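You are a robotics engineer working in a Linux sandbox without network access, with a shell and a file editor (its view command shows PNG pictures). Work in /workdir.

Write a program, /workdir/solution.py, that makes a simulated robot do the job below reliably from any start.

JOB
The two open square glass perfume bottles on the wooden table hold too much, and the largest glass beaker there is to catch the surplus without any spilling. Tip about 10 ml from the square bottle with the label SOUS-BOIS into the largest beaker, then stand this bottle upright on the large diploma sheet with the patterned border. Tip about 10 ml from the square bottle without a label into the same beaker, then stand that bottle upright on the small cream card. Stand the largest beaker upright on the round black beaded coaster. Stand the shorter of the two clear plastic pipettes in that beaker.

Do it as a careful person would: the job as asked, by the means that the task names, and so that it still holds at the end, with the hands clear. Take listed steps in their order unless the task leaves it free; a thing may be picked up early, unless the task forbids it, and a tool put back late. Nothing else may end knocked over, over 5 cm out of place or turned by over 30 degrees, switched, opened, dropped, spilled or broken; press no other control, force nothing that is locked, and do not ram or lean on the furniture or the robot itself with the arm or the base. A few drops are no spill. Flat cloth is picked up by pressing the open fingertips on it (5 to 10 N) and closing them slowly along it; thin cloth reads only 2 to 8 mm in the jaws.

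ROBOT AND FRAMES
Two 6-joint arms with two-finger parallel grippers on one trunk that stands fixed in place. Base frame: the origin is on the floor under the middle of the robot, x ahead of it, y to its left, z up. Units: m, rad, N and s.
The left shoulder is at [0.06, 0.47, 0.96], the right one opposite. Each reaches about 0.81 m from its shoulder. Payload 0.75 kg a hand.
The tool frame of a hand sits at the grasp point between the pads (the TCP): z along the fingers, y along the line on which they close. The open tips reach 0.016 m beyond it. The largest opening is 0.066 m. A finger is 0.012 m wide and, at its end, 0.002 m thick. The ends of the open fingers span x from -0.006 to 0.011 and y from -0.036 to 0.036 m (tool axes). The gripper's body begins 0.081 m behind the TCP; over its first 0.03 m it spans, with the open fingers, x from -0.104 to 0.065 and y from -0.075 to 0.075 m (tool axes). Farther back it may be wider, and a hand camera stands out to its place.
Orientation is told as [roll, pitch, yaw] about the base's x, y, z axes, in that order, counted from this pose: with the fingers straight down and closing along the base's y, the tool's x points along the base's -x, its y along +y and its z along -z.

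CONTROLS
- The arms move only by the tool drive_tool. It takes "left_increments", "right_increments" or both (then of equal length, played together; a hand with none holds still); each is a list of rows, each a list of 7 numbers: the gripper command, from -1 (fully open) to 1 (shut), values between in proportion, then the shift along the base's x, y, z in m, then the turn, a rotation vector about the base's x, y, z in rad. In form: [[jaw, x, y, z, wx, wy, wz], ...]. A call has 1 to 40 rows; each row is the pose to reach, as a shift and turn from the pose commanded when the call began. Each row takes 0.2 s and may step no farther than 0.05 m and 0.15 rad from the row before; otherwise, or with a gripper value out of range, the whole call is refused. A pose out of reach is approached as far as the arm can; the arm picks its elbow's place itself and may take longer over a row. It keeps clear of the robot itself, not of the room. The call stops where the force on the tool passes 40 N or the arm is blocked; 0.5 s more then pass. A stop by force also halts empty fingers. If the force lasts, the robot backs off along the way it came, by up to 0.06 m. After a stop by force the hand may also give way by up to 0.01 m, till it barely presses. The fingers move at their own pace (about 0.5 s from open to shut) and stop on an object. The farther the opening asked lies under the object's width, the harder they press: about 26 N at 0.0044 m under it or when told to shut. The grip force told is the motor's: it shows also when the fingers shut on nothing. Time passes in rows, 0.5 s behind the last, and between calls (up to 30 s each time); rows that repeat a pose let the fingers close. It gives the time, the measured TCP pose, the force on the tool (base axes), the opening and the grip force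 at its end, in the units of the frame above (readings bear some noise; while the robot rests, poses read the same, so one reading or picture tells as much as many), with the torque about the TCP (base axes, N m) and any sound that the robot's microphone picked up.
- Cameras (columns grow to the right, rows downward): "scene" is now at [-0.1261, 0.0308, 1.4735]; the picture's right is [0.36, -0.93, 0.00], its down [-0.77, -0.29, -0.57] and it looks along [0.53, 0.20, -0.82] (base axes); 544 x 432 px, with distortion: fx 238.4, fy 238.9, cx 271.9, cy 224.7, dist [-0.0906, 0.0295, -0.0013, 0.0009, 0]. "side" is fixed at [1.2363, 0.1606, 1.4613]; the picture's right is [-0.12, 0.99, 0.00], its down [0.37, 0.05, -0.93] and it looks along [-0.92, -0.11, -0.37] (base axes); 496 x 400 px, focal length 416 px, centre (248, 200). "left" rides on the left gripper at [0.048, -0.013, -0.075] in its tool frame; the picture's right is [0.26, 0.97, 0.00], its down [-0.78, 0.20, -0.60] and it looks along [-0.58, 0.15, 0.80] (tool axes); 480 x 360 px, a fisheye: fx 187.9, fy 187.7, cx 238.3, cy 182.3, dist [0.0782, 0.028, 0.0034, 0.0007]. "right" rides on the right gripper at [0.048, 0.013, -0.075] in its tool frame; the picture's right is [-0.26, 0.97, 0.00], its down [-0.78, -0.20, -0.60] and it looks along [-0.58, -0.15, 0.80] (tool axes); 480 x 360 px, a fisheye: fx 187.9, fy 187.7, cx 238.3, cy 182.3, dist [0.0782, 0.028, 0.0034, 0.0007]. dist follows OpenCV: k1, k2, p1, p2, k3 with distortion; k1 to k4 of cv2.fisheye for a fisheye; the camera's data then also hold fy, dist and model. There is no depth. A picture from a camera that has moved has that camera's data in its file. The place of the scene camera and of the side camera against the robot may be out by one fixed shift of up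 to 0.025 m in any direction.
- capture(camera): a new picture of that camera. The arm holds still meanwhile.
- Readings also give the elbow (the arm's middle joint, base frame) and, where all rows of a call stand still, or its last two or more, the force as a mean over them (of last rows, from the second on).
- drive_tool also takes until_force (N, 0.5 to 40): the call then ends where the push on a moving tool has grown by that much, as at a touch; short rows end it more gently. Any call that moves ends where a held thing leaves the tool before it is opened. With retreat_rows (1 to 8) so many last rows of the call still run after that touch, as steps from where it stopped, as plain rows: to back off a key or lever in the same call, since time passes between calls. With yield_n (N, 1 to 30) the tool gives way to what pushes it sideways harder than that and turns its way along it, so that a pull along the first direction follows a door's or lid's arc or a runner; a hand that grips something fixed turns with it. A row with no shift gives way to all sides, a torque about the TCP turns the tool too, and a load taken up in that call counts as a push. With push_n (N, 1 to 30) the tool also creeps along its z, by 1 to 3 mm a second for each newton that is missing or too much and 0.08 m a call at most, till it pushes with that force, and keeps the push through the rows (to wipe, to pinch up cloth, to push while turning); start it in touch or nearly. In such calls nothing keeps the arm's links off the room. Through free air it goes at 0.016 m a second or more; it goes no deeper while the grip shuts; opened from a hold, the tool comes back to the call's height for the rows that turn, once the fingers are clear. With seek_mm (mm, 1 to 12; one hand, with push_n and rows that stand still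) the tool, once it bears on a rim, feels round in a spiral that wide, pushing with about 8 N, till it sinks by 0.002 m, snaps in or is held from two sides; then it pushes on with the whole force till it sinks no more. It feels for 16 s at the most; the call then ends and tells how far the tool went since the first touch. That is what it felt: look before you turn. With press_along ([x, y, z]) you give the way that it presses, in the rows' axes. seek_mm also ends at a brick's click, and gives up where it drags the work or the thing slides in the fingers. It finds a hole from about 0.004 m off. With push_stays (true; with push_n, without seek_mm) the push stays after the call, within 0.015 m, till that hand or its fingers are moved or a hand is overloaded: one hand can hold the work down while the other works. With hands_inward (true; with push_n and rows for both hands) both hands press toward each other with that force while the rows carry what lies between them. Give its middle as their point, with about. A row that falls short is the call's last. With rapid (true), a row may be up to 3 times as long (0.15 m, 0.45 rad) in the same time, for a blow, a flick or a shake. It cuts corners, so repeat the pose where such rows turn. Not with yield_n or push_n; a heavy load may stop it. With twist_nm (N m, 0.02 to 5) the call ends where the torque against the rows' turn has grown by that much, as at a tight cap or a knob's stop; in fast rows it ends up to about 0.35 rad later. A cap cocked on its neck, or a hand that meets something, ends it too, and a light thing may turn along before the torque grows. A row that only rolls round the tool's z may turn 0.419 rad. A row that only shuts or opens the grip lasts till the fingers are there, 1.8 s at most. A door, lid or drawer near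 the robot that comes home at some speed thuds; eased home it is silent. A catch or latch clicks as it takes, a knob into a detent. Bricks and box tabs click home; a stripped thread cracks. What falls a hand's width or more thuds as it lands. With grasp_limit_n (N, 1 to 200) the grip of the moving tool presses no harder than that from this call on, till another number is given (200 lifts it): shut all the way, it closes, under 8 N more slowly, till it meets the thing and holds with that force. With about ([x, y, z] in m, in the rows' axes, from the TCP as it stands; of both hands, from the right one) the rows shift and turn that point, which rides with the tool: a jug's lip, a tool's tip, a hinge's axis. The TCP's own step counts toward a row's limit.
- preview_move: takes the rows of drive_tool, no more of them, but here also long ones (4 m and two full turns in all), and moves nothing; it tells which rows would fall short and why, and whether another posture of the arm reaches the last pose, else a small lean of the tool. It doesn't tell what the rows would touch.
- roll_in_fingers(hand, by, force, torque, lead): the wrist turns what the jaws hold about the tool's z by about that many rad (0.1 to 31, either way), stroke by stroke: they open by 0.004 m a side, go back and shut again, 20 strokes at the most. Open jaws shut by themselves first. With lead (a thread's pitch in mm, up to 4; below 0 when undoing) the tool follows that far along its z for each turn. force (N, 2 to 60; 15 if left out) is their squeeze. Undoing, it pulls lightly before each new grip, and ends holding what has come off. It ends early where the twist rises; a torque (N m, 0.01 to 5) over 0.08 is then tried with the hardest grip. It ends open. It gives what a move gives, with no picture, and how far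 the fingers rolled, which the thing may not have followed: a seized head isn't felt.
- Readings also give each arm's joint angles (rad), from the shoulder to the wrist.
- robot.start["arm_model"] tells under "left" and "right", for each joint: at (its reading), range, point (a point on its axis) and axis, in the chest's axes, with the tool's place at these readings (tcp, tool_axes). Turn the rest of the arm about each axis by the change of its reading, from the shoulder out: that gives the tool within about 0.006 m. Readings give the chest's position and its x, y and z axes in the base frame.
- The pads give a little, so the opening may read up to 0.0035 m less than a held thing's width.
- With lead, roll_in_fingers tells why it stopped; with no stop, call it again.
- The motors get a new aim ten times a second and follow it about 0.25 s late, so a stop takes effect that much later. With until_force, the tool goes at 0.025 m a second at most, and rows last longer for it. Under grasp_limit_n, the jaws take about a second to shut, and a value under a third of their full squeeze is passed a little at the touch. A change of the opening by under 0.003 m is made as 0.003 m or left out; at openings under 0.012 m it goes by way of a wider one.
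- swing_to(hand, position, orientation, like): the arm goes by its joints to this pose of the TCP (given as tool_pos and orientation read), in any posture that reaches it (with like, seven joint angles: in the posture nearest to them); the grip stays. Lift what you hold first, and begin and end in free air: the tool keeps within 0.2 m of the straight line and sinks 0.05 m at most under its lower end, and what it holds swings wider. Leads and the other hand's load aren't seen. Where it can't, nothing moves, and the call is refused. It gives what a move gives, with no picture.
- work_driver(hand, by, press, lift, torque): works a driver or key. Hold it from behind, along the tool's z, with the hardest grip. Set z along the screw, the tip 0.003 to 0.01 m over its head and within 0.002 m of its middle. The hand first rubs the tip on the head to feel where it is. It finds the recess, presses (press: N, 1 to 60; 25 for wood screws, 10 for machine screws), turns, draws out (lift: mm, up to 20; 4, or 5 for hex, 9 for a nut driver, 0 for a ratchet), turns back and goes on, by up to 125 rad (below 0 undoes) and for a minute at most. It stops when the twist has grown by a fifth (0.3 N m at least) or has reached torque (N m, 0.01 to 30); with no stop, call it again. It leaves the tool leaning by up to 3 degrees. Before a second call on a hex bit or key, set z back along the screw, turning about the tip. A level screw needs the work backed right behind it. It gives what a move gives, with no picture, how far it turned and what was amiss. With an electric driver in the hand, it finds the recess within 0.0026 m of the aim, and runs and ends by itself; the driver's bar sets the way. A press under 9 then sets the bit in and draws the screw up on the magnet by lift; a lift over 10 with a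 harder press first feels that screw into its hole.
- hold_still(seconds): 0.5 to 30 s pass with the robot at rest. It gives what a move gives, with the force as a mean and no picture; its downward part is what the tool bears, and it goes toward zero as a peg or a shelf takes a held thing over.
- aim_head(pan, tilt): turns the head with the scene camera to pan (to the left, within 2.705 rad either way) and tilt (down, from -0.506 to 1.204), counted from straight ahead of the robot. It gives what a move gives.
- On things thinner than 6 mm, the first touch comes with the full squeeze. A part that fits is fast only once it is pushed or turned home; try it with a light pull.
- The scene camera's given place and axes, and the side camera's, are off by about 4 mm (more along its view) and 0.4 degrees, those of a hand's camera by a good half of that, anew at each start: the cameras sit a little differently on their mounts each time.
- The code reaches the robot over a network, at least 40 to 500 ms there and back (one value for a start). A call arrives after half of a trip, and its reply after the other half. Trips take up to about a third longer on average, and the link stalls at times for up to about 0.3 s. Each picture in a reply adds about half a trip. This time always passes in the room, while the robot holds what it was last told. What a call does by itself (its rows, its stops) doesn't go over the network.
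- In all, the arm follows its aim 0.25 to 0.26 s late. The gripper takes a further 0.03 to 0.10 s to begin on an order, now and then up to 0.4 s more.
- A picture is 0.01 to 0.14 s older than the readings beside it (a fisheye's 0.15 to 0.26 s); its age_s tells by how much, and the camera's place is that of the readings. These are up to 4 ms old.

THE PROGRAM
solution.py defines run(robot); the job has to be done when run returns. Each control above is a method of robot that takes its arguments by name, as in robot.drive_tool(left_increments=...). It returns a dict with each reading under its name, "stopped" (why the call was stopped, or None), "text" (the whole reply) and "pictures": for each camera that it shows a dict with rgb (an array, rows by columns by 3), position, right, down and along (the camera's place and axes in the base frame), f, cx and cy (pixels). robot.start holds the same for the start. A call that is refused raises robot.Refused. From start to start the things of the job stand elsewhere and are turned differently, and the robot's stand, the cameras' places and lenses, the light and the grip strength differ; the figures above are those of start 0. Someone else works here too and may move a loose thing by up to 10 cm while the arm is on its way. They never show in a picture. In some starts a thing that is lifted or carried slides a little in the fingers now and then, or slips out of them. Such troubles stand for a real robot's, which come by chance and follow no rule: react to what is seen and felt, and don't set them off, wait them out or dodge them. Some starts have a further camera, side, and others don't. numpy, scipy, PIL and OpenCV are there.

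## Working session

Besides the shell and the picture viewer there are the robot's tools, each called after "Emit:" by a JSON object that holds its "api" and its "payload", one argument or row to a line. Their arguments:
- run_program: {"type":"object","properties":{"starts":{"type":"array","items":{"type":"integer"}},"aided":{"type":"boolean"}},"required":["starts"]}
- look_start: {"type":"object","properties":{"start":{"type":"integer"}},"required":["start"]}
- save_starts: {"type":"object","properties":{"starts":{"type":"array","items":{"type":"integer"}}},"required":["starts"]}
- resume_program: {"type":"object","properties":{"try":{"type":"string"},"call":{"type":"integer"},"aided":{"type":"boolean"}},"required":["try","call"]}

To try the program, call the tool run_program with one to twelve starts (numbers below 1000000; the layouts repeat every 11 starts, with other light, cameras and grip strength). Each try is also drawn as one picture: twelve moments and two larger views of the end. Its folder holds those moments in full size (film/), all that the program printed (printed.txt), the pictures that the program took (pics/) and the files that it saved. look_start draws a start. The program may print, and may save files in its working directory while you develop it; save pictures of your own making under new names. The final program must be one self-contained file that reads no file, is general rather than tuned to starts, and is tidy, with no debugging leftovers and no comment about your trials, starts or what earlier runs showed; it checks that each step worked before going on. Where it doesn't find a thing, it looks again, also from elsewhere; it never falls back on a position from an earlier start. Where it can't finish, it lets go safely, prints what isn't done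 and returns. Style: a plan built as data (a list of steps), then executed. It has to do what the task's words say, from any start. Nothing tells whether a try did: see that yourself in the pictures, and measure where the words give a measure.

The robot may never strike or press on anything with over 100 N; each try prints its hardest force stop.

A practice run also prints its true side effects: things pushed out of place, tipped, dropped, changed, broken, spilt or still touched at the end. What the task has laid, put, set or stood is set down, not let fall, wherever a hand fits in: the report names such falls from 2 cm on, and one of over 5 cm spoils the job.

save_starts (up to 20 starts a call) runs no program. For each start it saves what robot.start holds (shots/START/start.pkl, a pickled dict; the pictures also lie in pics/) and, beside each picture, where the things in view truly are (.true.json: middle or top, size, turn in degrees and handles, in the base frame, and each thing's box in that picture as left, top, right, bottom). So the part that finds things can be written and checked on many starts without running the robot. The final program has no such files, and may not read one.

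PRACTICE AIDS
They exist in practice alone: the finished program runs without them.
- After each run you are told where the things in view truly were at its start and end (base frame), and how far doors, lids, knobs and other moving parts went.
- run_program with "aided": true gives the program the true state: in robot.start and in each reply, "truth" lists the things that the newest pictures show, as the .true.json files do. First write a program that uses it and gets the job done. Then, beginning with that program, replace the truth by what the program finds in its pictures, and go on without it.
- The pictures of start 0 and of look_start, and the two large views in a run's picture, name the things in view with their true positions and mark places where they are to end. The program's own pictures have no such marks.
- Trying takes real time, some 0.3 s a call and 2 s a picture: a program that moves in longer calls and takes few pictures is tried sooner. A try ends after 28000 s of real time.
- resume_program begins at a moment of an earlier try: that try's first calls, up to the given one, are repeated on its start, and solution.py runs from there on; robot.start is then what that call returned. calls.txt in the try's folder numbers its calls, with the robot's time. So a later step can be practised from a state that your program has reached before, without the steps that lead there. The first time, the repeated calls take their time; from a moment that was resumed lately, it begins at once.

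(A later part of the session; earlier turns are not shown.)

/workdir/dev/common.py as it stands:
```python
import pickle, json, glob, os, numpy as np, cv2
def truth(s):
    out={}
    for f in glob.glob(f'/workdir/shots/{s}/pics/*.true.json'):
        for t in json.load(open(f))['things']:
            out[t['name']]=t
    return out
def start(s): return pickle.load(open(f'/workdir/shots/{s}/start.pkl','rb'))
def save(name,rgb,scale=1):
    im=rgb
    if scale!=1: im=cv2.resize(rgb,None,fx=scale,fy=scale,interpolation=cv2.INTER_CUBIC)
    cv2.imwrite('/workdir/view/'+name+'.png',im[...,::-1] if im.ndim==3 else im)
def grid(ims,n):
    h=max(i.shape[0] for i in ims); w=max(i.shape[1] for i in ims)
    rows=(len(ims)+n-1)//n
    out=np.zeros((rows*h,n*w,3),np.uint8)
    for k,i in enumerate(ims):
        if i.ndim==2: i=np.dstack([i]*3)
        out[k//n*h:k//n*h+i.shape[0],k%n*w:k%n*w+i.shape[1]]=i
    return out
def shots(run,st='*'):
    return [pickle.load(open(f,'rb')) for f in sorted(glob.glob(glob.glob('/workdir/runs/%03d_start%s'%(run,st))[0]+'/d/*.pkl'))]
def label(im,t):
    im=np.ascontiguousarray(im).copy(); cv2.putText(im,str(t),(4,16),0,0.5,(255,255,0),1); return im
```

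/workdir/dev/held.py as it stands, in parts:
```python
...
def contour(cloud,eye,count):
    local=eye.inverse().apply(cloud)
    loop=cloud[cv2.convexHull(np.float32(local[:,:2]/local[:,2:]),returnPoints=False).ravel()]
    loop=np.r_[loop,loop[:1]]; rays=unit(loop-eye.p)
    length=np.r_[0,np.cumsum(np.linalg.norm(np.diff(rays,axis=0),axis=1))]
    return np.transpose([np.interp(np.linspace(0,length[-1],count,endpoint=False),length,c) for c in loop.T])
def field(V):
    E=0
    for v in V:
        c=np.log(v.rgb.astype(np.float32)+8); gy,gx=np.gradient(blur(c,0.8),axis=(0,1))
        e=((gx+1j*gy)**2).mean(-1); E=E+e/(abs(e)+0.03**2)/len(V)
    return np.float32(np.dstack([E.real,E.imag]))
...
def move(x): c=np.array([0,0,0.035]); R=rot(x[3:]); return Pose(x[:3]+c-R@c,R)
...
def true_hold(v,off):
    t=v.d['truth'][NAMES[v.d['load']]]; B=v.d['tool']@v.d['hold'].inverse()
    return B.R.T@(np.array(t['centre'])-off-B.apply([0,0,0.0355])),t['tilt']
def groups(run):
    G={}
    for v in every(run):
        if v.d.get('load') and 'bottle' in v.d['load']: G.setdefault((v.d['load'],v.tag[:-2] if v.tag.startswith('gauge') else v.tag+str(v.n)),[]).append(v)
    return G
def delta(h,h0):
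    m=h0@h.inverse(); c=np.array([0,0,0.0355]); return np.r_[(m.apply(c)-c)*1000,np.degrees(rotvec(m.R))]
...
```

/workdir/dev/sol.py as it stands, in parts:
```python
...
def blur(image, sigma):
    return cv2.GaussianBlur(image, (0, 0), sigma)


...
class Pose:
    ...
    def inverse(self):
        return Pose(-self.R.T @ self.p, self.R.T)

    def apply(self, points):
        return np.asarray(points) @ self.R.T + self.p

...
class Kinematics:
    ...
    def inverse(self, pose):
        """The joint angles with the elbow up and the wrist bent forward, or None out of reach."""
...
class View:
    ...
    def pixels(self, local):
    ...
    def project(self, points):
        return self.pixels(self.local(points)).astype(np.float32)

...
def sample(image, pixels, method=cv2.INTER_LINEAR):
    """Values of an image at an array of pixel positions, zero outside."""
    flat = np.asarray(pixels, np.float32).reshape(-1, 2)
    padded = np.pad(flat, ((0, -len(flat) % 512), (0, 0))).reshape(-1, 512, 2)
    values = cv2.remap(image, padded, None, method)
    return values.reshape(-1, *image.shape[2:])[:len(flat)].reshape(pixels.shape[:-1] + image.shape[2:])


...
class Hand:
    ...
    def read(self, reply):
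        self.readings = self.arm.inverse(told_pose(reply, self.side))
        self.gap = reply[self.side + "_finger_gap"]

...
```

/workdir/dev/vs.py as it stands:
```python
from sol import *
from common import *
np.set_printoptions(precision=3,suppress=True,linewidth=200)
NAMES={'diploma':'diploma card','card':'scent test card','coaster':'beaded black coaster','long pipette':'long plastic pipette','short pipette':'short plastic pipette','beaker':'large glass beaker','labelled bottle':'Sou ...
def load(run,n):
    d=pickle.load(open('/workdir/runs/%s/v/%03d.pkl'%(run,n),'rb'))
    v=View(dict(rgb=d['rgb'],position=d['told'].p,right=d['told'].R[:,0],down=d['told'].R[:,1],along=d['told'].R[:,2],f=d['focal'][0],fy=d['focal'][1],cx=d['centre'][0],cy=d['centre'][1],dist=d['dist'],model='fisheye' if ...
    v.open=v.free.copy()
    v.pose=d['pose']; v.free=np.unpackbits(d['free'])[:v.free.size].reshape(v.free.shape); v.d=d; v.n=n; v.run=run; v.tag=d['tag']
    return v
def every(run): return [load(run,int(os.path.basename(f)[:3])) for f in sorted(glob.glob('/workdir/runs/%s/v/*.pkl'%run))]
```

View /workdir/view/a.png

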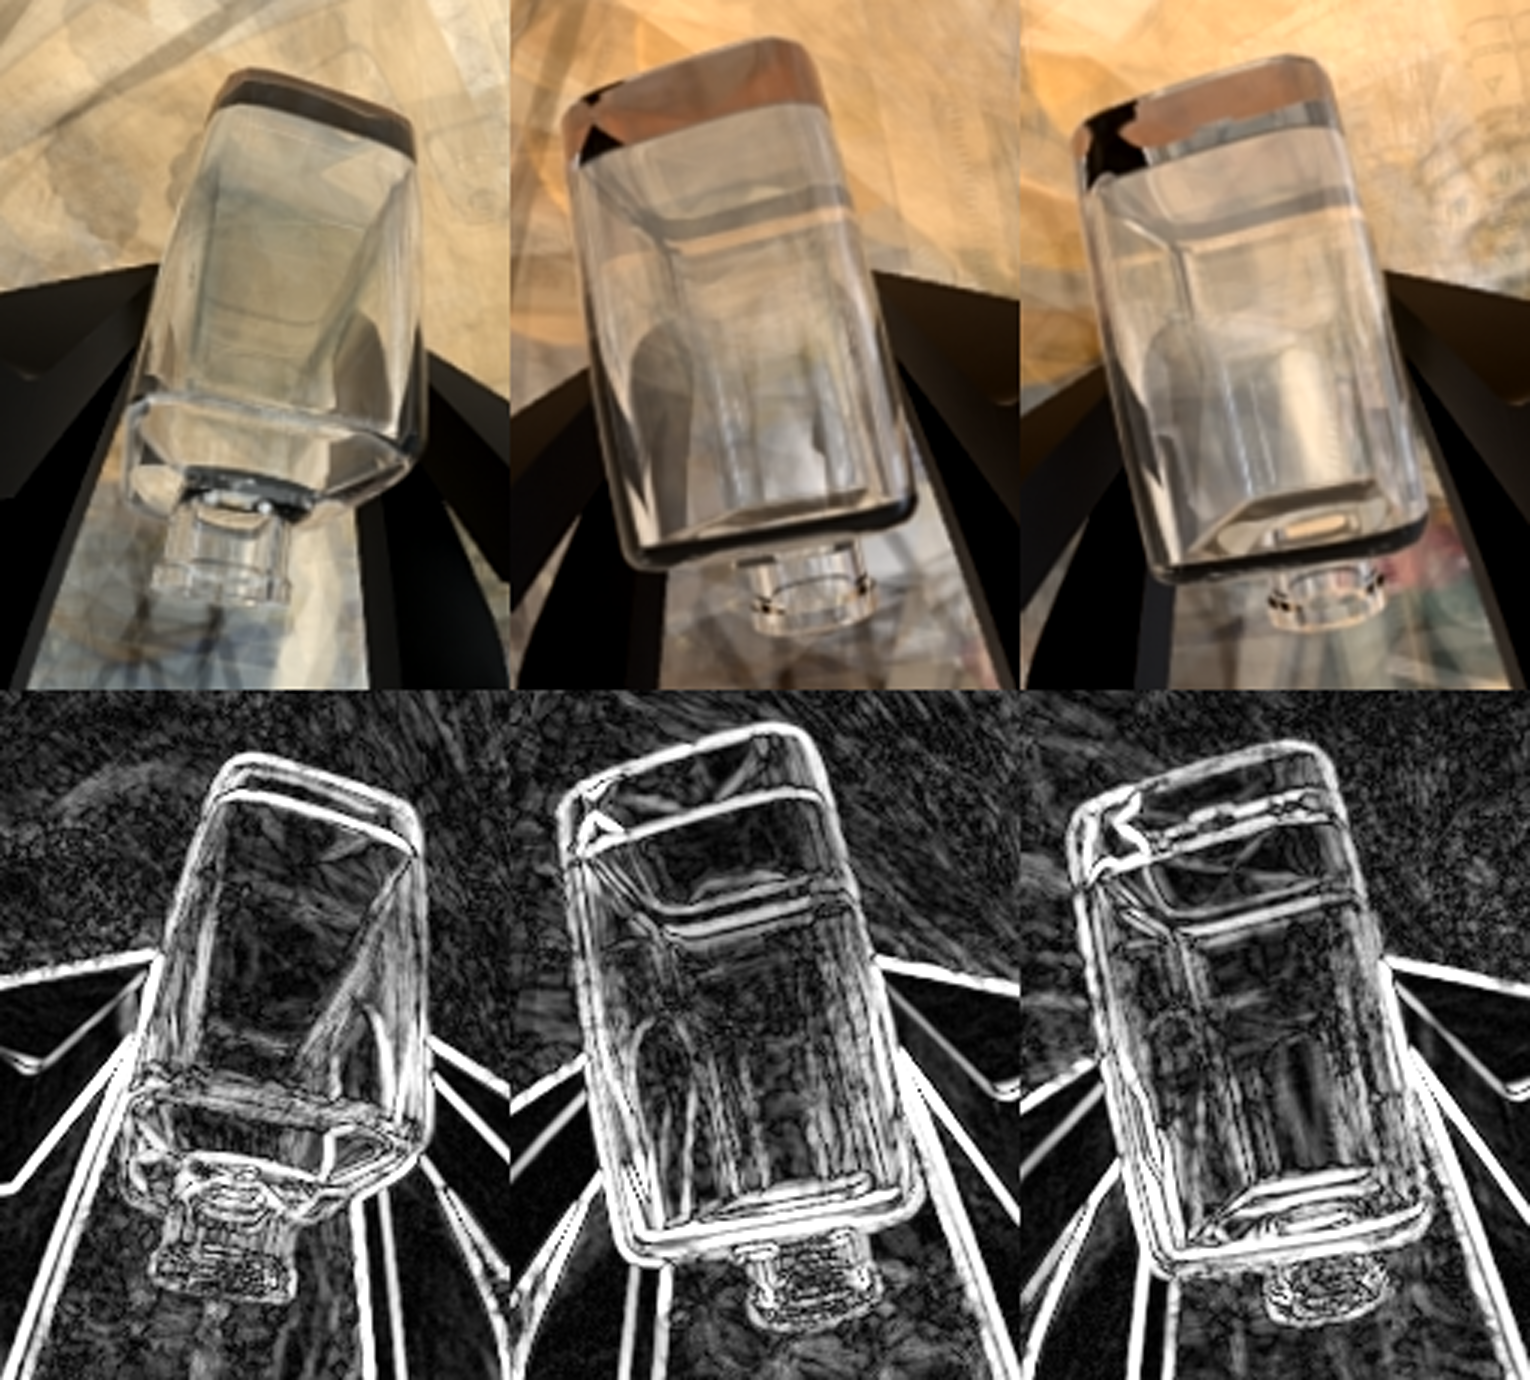

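```bash
cd /workdir/dev; cat > held2.py <<'E'
from held import field,groups,true_hold,delta,contour,move
from vs import *
TH=np.linspace(0,2*np.pi,64,endpoint=False)
def squircle(a,b,n,z,T=TH):
    c,s=np.cos(T),np.sin(T); r=(abs(c/a)**n+abs(s/b)**n)**(-1/n)
    return np.c_[r*c,r*s,np.full(len(T),z)]
P0=dict(a=29,b=17,n=6,foot=1.5,top=57,sh=2.5,zf=9,fa=28,zs=54,cr=9.7,c0=67,c1=71,nr=8.3)
def model(P):
    P={k:v*(1 if k=='n' else 1e-3) for k,v in P.items()}; a,b,n=P['a'],P['b'],P['n']
    body=np.concatenate([squircle(a-i,b-i,n,z) for i,z in ((P['foot'],0),(0,P['foot']),(0,P['top']-P['sh']),(0.3*P['sh'],P['top']-0.3*P['sh']),(P['sh'],P['top']))])
    collar=np.concatenate([squircle(P['cr'],P['cr'],2,z) for z in (P['c0'],P['c1'])])
    T=np.pi+np.linspace(-0.45,0.45,24)
    return [(body,110),(collar,36)],[squircle(P['fa'],P['fa']-a+b,n,P['zf'],T),squircle(a,b,n,P['zs'],T[::2])]
def scorer(v,eye,M):
    loops=[contour(c,eye,n) for c,n in M[0]]+M[1]; inv=eye.inverse()
    pts=np.concatenate(loops)
    t=np.concatenate([np.gradient(v.pixels(inv.apply(l))@[1,1j]) for l in loops]); n=-(t/abs(t))**2; n2=np.c_[n.real,n.imag]
    def score(X,E):
        X=np.atleast_2d(X); R=Rotation.from_rotvec(X[:,3:]).as_matrix(); c=np.array([0,0,0.035])
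        p=(pts-c)@R.transpose(0,2,1)+c+X[:,None,:3]
        return np.sum(sample(E,v.pixels(np.float32(inv.apply(p))))*n2,-1).mean(1)
    score.pts=pts
    return score
def polish(v,E,h,lens,M,spread,prior,rounds=(0.7,0.5,0.35,0.2,0.1)):
    sc=scorer(v,h@lens,M); x=np.zeros(6); rng=np.random.default_rng(0)
    for sh in rounds:
        X=x+rng.normal(size=(200,6))*spread*sh; f=sc(X,E)-np.sum(prior*(X/spread)**2,1); o=np.argsort(-f)[:12]; x=X[o].mean(0)
    return f.max(),move(x).inverse()@h
if __name__=='__main__':
    D=[]
    for run,b,tags in (('008_start0','labelled bottle',0),('008_start0','plain bottle',0),('008_start3','labelled bottle',0),('008_start3','plain bottle',0),('008_start2','labelled bottle',1),('008_start2','plain bottle',1)):
        V=[v for v in every(run) if v.d.get('load')==b and (not tags or v.tag.startswith('gauge 0'))]
        D.append([V[0],blur(field(V),0.8),V[0].d['hold'],V[0].d['hold']])
    P=dict(P0); spread=np.array([0.0012,0.001,0.001,0.01,0.012,0.02])
    for it in range(7):
        M=model(P)
        for d in D: f,d[3]=polish(d[0],d[1],d[2],d[0].d['lens'],M,spread,0.006,(1,0.7,0.5,0.35,0.2,0.1))
        def total(P): M=model(P); return np.mean([scorer(d[0],d[3]@d[0].d['lens'],M)(np.zeros(6),d[1])[0] for d in D])
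        for k in P:
            if k=='nr': continue
            C=[P[k]+s for s in np.linspace(-1.5,1.5,13)*(1 if it<4 else 0.4) if P[k]+s>0]
            P[k]=C[int(np.argmax([total({**P,k:c}) for c in C]))]
        print(it,'%.3f'%total(P),{k:round(float(x),2) for k,x in P.items()})
    ims=[]
    for d in D:
        print(np.round(delta(d[3],d[2]),1))
        v=d[0]; eye=d[3]@v.d['lens']; px=v.pixels(eye.inverse().apply(scorer(v,eye,model(P)).pts))
        im=np.dstack([cv2.resize(np.uint8(np.clip(np.hypot(*d[1].transpose(2,0,1))*280,0,255)),None,fx=3,fy=3,interpolation=cv2.INTER_CUBIC)]*3)
        for p in px: cv2.circle(im,(int(p[0]*3+1),int(p[1]*3+1)),2,(255,0,0),-1)
        ims.append(im[135:825,450:960])
    save('a',grid(ims,3))
E
time OMP_NUM_THREADS=1 OPENBLAS_NUM_THREADS=1 python held2.py
```

```text
Traceback (most recent call last):
  File "/workdir/dev/held2.py", line 33, in <module>
    D.append([V[0],blur(field(V),0.8),V[0].d['hold'],V[0].d['hold']])
                        ~~~~~^^^
TypeError: field() takes 0 positional arguments but 1 was given

real	0m4.040s
user	0m3.218s
sys	0m0.760s
```

View /workdir/view/a.png

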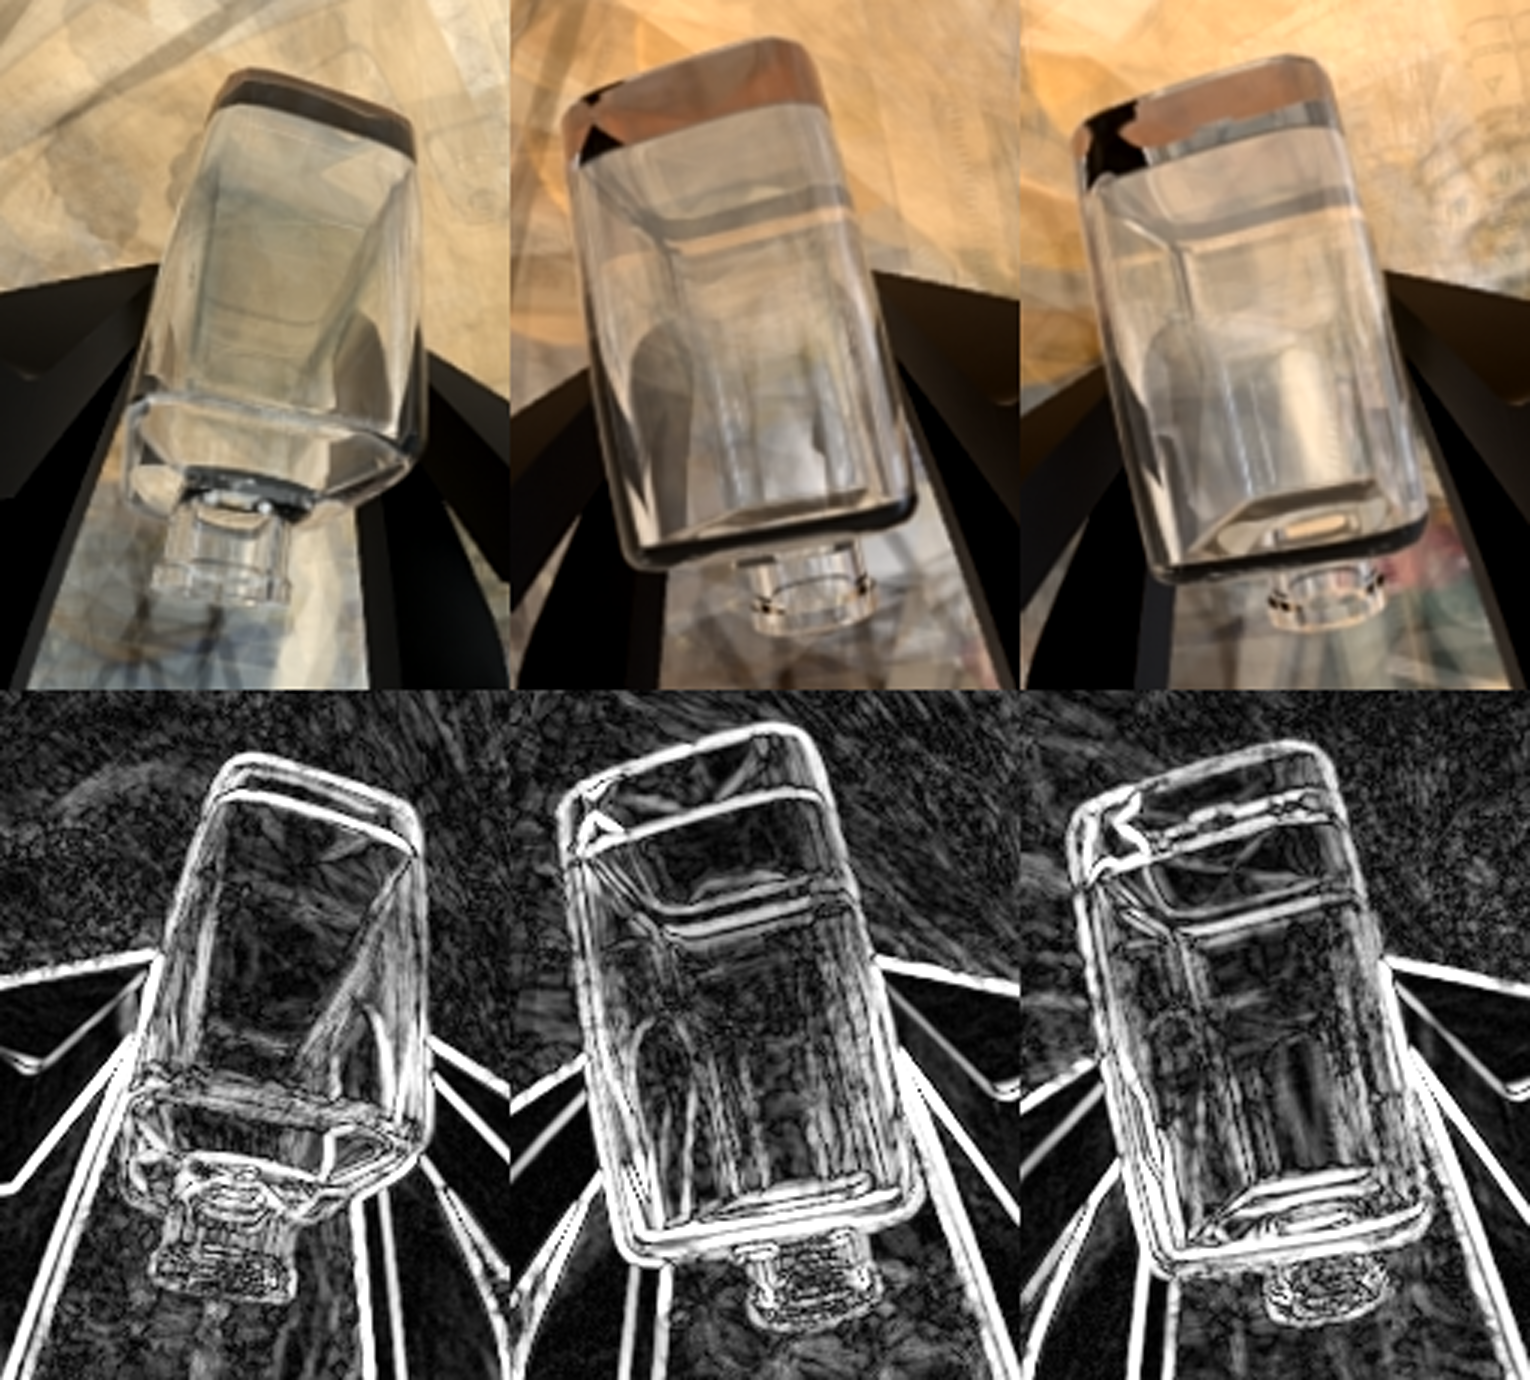

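```bash
cd /workdir/dev; python - <<'E'
s=open('held2.py').read().replace("from held import field,groups,true_hold,delta,contour,move\nfrom vs import *","from vs import *\nfrom held import field,groups,true_hold,delta,contour,move")
open('held2.py','w').write(s)
E
time OMP_NUM_THREADS=1 OPENBLAS_NUM_THREADS=1 python held2.py
```

```text
0 0.515 {'a': 29.25, 'b': 17.0, 'n': 6.25, 'foot': 1.5, 'top': 56.25, 'sh': 2.0, 'zf': 9.25, 'fa': 28.0, 'zs': 55.5, 'cr': 9.45, 'c0': 67.0, 'c1': 71.0, 'nr': 8.3}
1 0.534 {'a': 29.25, 'b': 17.25, 'n': 6.25, 'foot': 1.5, 'top': 55.75, 'sh': 1.75, 'zf': 9.5, 'fa': 28.0, 'zs': 55.5, 'cr': 9.45, 'c0': 67.0, 'c1': 71.0, 'nr': 8.3}
2 0.536 {'a': 29.0, 'b': 17.25, 'n': 6.5, 'foot': 1.25, 'top': 55.75, 'sh': 1.75, 'zf': 9.5, 'fa': 28.0, 'zs': 55.5, 'cr': 9.45, 'c0': 67.0, 'c1': 71.0, 'nr': 8.3}
3 0.537 {'a': 29.0, 'b': 17.25, 'n': 6.5, 'foot': 1.25, 'top': 55.75, 'sh': 1.75, 'zf': 9.5, 'fa': 28.0, 'zs': 55.5, 'cr': 9.45, 'c0': 67.0, 'c1': 71.0, 'nr': 8.3}
4 0.539 {'a': 28.9, 'b': 17.15, 'n': 6.7, 'foot': 1.15, 'top': 55.75, 'sh': 1.45, 'zf': 9.5, 'fa': 28.0, 'zs': 55.4, 'cr': 9.45, 'c0': 67.0, 'c1': 71.1, 'nr': 8.3}
5 0.540 {'a': 28.8, 'b': 17.15, 'n': 6.7, 'foot': 1.05, 'top': 55.75, 'sh': 1.35, 'zf': 9.5, 'fa': 28.0, 'zs': 55.4, 'cr': 9.45, 'c0': 67.0, 'c1': 71.1, 'nr': 8.3}
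6 0.541 {'a': 28.7, 'b': 17.15, 'n': 6.7, 'foot': 0.95, 'top': 55.65, 'sh': 1.25, 'zf': 9.5, 'fa': 27.9, 'zs': 55.3, 'cr': 9.45, 'c0': 67.0, 'c1': 71.1, 'nr': 8.3}
[-0.   0.7  0.1  0.3  0.2 -0.8]
[ 1.   0.8  0.3 -0.   0.1 -0.5]
[-0.2 -1.3 -0.1  0.1 -0.   0.5]
[-1.1 -1.1 -0.3  0.1 -0.4  0.3]
[ 1.3 -1.2  0.2 -0.2 -0.1  0.3]
[ 2.5 -1.1  0.5 -0.1  0.2  0.2]
real	0m29.366s
user	0m28.142s
sys	0m1.152s
```

View /workdir/view/a.png

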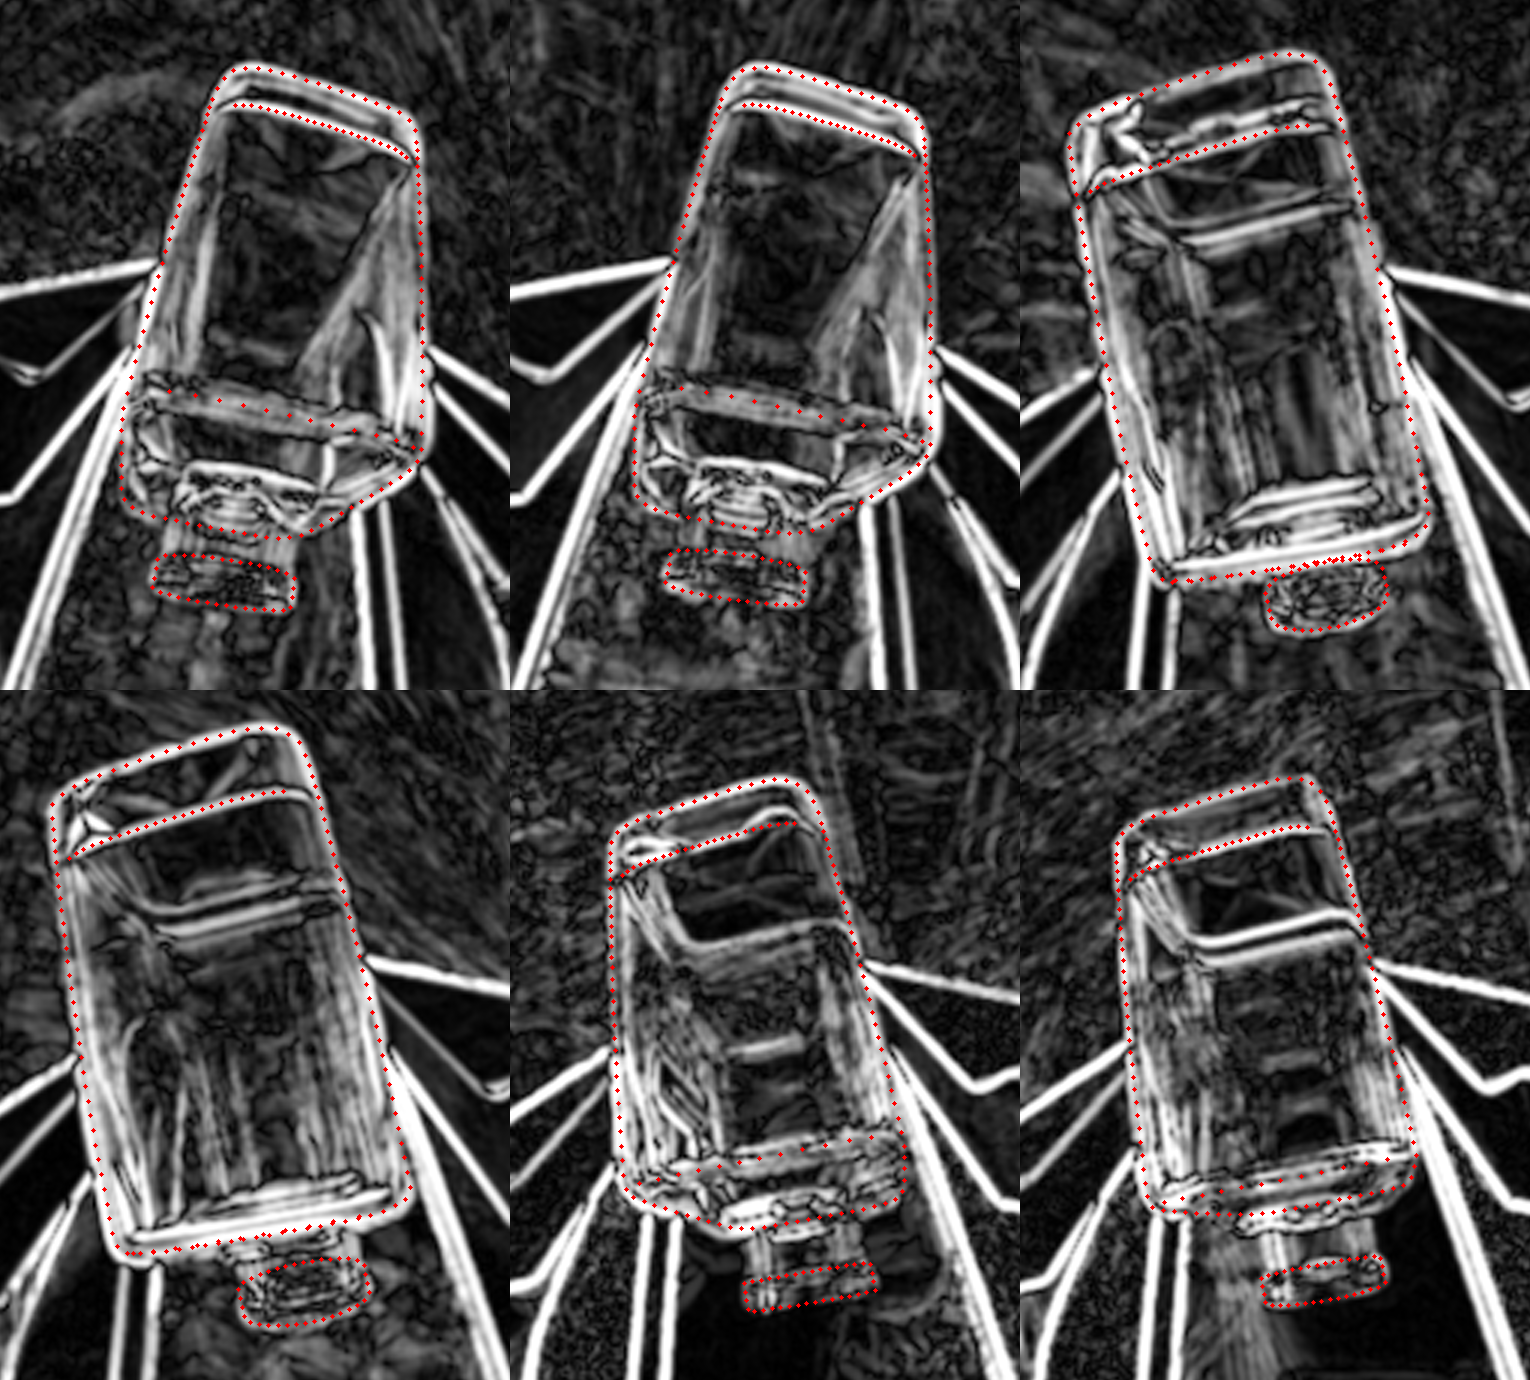

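```bash
cd /workdir/dev; cat > t_held3.py <<'E'
from held2 import *
import held2,time,sys
P={'a': 28.9, 'b': 17.15, 'n': 6.6, 'foot': 1.1, 'top': 55.7, 'sh': 1.4, 'zf': 9.5, 'fa': 28.0, 'zs': 55.4, 'cr': 9.45, 'c0': 67.0, 'c1': 71.1}
M=model(P)
M[0][0]=(np.r_[M[0][0][0],squircle(0.009,0.009,2,0.059)],110)
def fit(V,hold,lens):
    E=field(V); v=V[0]; sc=scorer(v,hold@lens,M)
    G=np.array([[x,0,z,0,t,0] for x in np.arange(-10.5,10.6,1.5)*1e-3 for z in np.arange(-14,5.1,1)*1e-3 for t in np.radians(np.arange(-10,10.1,2))])
    s=sc(G,blur(E,1.5)); E=blur(E,0.8); R=[]
    for _ in range(4):
        k=s.argmax(); s[np.linalg.norm((G-G[k])/[0.004,1,0.003,1,0.08,1],axis=1)<1]=-9
        R.append(polish(v,E,move(G[k]).inverse()@hold,lens,M,np.array([0.002,0.001,0.0015,0.008,0.04,0.015]),np.array([0,1,0,1,0,1])*0.004))
    return max(R,key=lambda r:r[0]),sorted(r[0] for r in R)
if __name__=='__main__':
  for run in ('008_start0','008_start2','008_start3'):
    last={}; off={}
    for (b,tag),V in groups(run).items():
        v=V[0]; V=V[:3]; t0=time.time()
        if b not in off: B=v.d['tool']@v.d['hold'].inverse(); off[b]=np.array(v.d['truth'][NAMES[b]]['centre'])-B.apply([0,0,0.0355])
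        (f,h),fs=fit(V,last.get(b,v.d['hold']),v.d['lens'])
        if len(V)>1: last[b]=h
        d,tilt=true_hold(v,off[b]); B=v.d['tool']@h.inverse()
        if v.n<60: print(run[-1],b[:5],tag.ljust(11),'%.2f'%f,np.round(delta(h,v.d['hold']),1),'true',np.round(d*1000),'tilt %.1f true %d'%(np.degrees(np.arccos(B.R[2,2])),tilt),np.round(fs[:3],2))
  print(time.time()-t0)
E
time OMP_NUM_THREADS=1 OPENBLAS_NUM_THREADS=1 python t_held3.py
```

```text
0 label gauge 0     0.51 [ 0.1  0.9  0.   0.3  1.6 -0.4] true [0. 0. 0.] tilt 1.5 true 0 [0.43 0.45 0.45]
0 label tip7        0.57 [-0.3  0.7  0.9  0.5  0.7 -0.6] true [-1.  1. -1.] tilt 60.2 true 60 [0.52 0.53 0.56]
0 label gauge 80.0  0.52 [ 0.3  0.8 -0.1  0.4  1.7 -0.5] true [-0. -0. -0.] tilt 1.3 true 3 [0.46 0.47 0.51]
0 label tip11       0.58 [-0.3  0.6  0.9  0.4  0.5 -0.8] true [-2.  1. -0.] tilt 60.1 true 59 [0.5  0.53 0.56]
0 label gauge 88.0  0.52 [ 0.4  0.7 -0.1  0.5  1.8 -0.6] true [-0. -0. -0.] tilt 1.0 true 2 [0.46 0.46 0.52]
0 label tip15       0.56 [-0.2  0.6  0.8  0.5  0.7 -1. ] true [-1.  0. -1.] tilt 60.6 true 60 [0.52 0.53 0.55]
0 label gauge 95.7  0.52 [ 0.3  0.6  0.1  0.5  1.2 -0.6] true [-0. -0. -0.] tilt 1.5 true 3 [0.46 0.46 0.51]
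0 label inspect21   0.50 [ 2.8  0.8 -3.5  0.6  2.9 -0.7] true [-1. -3.  0.] tilt 5.3 true 2 [0.47 0.49 0.49]
0 label tour23      0.58 [-0.2  0.6  0.5  0.5 -0.5 -0.7] true [ 0. -1. -0.] tilt 3.9 true 3 [0.51 0.51 0.58]
0 label tour24      0.59 [ 0.1  0.7  0.2  0.6  0.7 -0.6] true [-1. -3. -0.] tilt 25.8 true 25 [0.49 0.51 0.59]
0 label tour25      0.53 [ 0.1  0.6  0.2  0.6  1.7 -0.6] true [3. 0. 0.] tilt 2.3 true 4 [0.44 0.48 0.52]
0 label tour26      0.60 [ 0.4  0.8 -0.5  0.7  1.8 -0.4] true [-1. -0.  0.] tilt 26.9 true 25 [0.48 0.57 0.6 ]
0 plain gauge 0     0.53 [ 1.4  0.9 -0.2 -0.1  1.6 -0.5] true [0. 0. 0.] tilt 1.4 true 1 [0.46 0.47 0.48]
0 plain tip37       0.59 [ 1.   0.8  0.3 -0.1  0.6 -0.6] true [0. 1. 1.] tilt 61.2 true 61 [0.51 0.52 0.54]
0 plain gauge 80.2  0.54 [ 1.4  0.9 -0.1 -0.1  1.2 -0.5] true [-0.  0. -0.] tilt 1.6 true 3 [0.44 0.46 0.46]
0 plain tip41       0.58 [ 1.   0.7  0.7 -0.2  1.  -0.7] true [0. 1. 0.] tilt 60.8 true 60 [0.52 0.54 0.56]
0 plain gauge 87.6  0.51 [ 1.4  0.8  0.1 -0.1  1.  -0.4] true [ 1. -0.  0.] tilt 1.4 true 2 [0.44 0.46 0.46]
0 plain tip45       0.55 [ 1.2  0.6  0.7 -0.1  0.9 -0.5] true [-0.  1.  1.] tilt 60.9 true 60 [0.53 0.55 0.55]
0 plain gauge 96.1  0.50 [ 1.5  0.9  0.1  0.   0.5 -0.3] true [ 1.  0. -0.] tilt 1.8 true 2 [0.43 0.44 0.45]
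0 plain inspect51   0.47 [ 1.6  0.7  0.   0.   1.  -0.3] true [ 0. -0.  0.] tilt 4.7 true 4 [0.44 0.45 0.46]
2 label gauge 0     0.46 [ 1.8 -1.3 -0.   0.1  1.8  0.4] true [0. 0. 0.] tilt 1.5 true 0 [0.42 0.42 0.46]
2 label tip9        0.46 [ 1.5 -1.4  0.   0.2  0.8  0.2] true [2. 4. 1.] tilt 60.7 true 60 [0.33 0.39 0.45]
2 label gauge 80.2  0.48 [ 1.8 -1.4 -6.5 -0.1 -0.   0.3] true [-0.  0. -6.] tilt 0.5 true 1 [0.44 0.47 0.47]
2 label tip13       0.56 [  4.2  -1.3 -10.1  -0.   -4.4   0.2] true [ 5.  3. -6.] tilt 55.8 true 56 [0.51 0.51 0.52]
2 label gauge 88.2  0.52 [  4.3  -1.3 -10.1  -0.1  -4.1   0.1] true [  3.  -0. -10.] tilt 4.2 true 4 [0.47 0.49 0.5 ]
2 label tip17       0.51 [  8.   -1.2 -14.4  -0.3  -8.1  -0.3] true [  8.   4. -14.] tilt 52.2 true 52 [0.42 0.43 0.44]
2 label gauge 95.8  0.56 [  8.   -1.3 -14.3  -0.3  -8.2  -0.1] true [  6.  -1. -14.] tilt 8.1 true 8 [0.49 0.49 0.56]
2 label inspect23   0.52 [  7.8  -1.3 -14.3  -0.3  -8.3  -0.3] true [  9.  -4. -14.] tilt 1.5 true 1 [0.49 0.5  0.51]
2 plain gauge 0     0.50 [ 2.6 -1.   0.6 -0.   0.3  0.6] true [0. 0. 0.] tilt 0.7 true 1 [0.4  0.44 0.45]
2 plain tip34       0.50 [ 2.3 -1.1  0.7 -0.   0.4  0.3] true [5. 4. 2.] tilt 60.0 true 60 [0.41 0.44 0.45]
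2 plain gauge 79.9  0.50 [ 2.8 -1.1  0.4  0.   0.5  0.6] true [ 1.  0. -0.] tilt 0.7 true 1 [0.43 0.46 0.49]
2 plain tip38       0.53 [12.8 -0.6 -5.6 -0.  -3.6  0.1] true [ 4.  4. -7.] tilt 57.0 true 59 [0.48 0.49 0.53]
2 plain gauge 88.1  0.48 [ 4.1 -1.  -6.  -0.1 -0.6  0.8] true [ 2.  0. -7.] tilt 0.7 true 1 [0.4  0.42 0.48]
2 plain tip42       0.48 [ 7.8 -1.  -9.6  0.1 -3.5  0.5] true [  8.   4. -10.] tilt 56.6 true 56 [0.35 0.4  0.48]
2 plain gauge 96.1  0.41 [  7.4  -1.  -14.   -0.1  -4.3   0.9] true [  5.   0. -10.] tilt 4.3 true 4 [0.31 0.37 0.37]
2 plain inspect48   0.46 [ 12.5  -1.  -19.8  -0.1  -9.    0.8] true [ 13.  -3. -19.] tilt 3.4 true 3 [0.45 0.45 0.46]
2 plain inspect50   0.41 [ 13.4  -0.9 -25.9  -0.2  -2.9   0.8] true [ 11.  -3. -21.] tilt 9.3 true 16 [0.39 0.4  0.4 ]
2 plain inspect52   0.40 [ 10.8  -1.  -19.8  -0.3   3.    0.4] true [ 11.  -3. -20.] tilt 15.5 true 13 [0.38 0.39 0.39]
2 plain inspect54   0.42 [ 13.   -1.  -21.3  -0.1   4.8   0.6] true [ 13.  -3. -21.] tilt 17.1 true 18 [0.35 0.37 0.39]
2 plain inspect56   0.41 [ 13.9  -0.9 -19.8  -0.2   2.1   0.8] true [ 14.  -4. -19.] tilt 14.3 true 13 [0.35 0.36 0.4 ]
2 plain inspect58   0.43 [ 13.7  -0.9 -19.5  -0.2   2.6   0.5] true [ 15.  -4. -19.] tilt 15.1 true 14 [0.35 0.37 0.42]
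3 label gauge 0     0.59 [ 1.2 -1.6 -0.4 -0.1 -2.3  0.6] true [0. 0. 0.] tilt 2.2 true 1 [0.56 0.57 0.59]
3 label tip7        0.61 [-0.2 -1.2  0.2  0.  -0.1  0.5] true [1. 1. 1.] tilt 60.0 true 60 [0.54 0.55 0.6 ]
3 label gauge 80.3  0.64 [-0.1 -1.4  0.1  0.  -0.4  0.5] true [-1.  0. -0.] tilt 0.4 true 1 [0.55 0.6  0.61]
3 label tip11       0.62 [-0.2 -1.1  0.1  0.1 -0.7  0.3] true [0. 0. 0.] tilt 59.6 true 60 [0.55 0.58 0.59]
3 label gauge 88.0  0.64 [-0.1 -1.4  0.   0.1 -0.   0.4] true [-1. -0. -0.] tilt 0.4 true 0 [0.54 0.59 0.6 ]
3 label tip15       0.65 [ 2.5 -0.9 -1.9  0.1  1.6  0.1] true [0. 1. 0.] tilt 61.3 true 60 [0.56 0.58 0.62]
3 label gauge 96.2  0.63 [-0.2 -1.4 -0.2  0.1  0.1  0.1] true [-0. -0. -0.] tilt 0.4 true 0 [0.52 0.59 0.6 ]
3 label inspect21   0.62 [-0.1 -1.3 -0.2 -0.1 -0.  -0. ] true [ 1. -2. -0.] tilt 11.0 true 11 [0.54 0.56 0.6 ]
3 plain gauge 0     0.61 [-1.3 -1.2 -0.  -0.  -1.2  0.5] true [0. 0. 0.] tilt 1.4 true 1 [0.55 0.6  0.6 ]
3 plain tip32       0.62 [ 1.5 -1.1 -2.4  0.2  1.4  0.4] true [1. 0. 1.] tilt 61.7 true 60 [0.54 0.57 0.6 ]
3 plain gauge 80.4  0.61 [-1.3 -1.2 -0.1  0.  -1.   0.3] true [ 0.  0. -1.] tilt 1.0 true 0 [0.61 0.61 0.61]
3 plain tip36       0.62 [ 2.9 -1.7 -4.1  0.3  5.9  0.4] true [ 0. -1. -0.] tilt 65.9 true 60 [0.6  0.61 0.61]
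3 plain gauge 88.3  0.63 [-1.3 -1.2 -0.2 -0.1 -0.9 -0.1] true [ 1.  1. -1.] tilt 1.3 true 0 [0.59 0.61 0.61]
3 plain tip40       0.60 [ 1.5 -1.  -2.6  0.1  1.3 -0. ] true [0. 1. 1.] tilt 61.4 true 60 [0.57 0.57 0.58]
3 plain gauge 96.2  0.63 [-1.3 -1.2 -0.2 -0.1 -1.  -0.1] true [-0.  1. -1.] tilt 0.8 true 0 [0.6  0.61 0.62]
3 plain inspect46   0.63 [ 3.  -1.3 -4.4 -0.1  5.9 -0.3] true [ 0.  2. -0.] tilt 40.4 true 35 [0.6  0.61 0.62]
0.20725369453430176
real	0m18.615s
user	0m17.706s
sys	0m1.169s
```

```bash
cd /workdir/dev; cat > t_floor.py <<'E'
from t_held3 import *
import copy
ims=[];gs=[]
for run in ('008_start0','008_start2','008_start3'):
    last={}
    for (b,tag),V in groups(run).items():
        v=V[0]
        if tag.startswith('gauge'): (f,h),_=fit(V[:3],last.get(b,v.d['hold']),v.d['lens']); last[b]=h
        if tag.startswith('tip'):
            (f,h),_=fit(V,last[b],v.d['lens'])
            w=copy.copy(v); w.pose=h@v.d['lens']
            x,y=np.mgrid[-0.032:0.03:0.00025,0.02:-0.02:-0.00025]
            im=sample(v.rgb,w.project(np.stack([x,y,np.full_like(x,0.0095)],-1)),cv2.INTER_CUBIC)
            c=np.log(np.float32(im)+8); g=blur(c[...,1]-0.6*c[...,0]-0.4*c[...,2],1.5)
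            im=np.uint8(np.clip((im-im.mean())*1.8+128,0,255))
            for z in range(-30,30,10): im[int((z+32)*4),:8]=(255,0,0)
            ims.append(label(im,run[-1]+b[0]+tag)); gs.append(np.uint8(np.clip((g-np.median(g))*2500+128,0,255)))
save('a',grid(ims[:9]+gs[:9]+ims[9:]+gs[9:],9),1.1)
E
time OMP_NUM_THREADS=1 OPENBLAS_NUM_THREADS=1 python t_floor.py
```

```text
real	0m19.141s
user	0m17.100s
sys	0m2.267s
```

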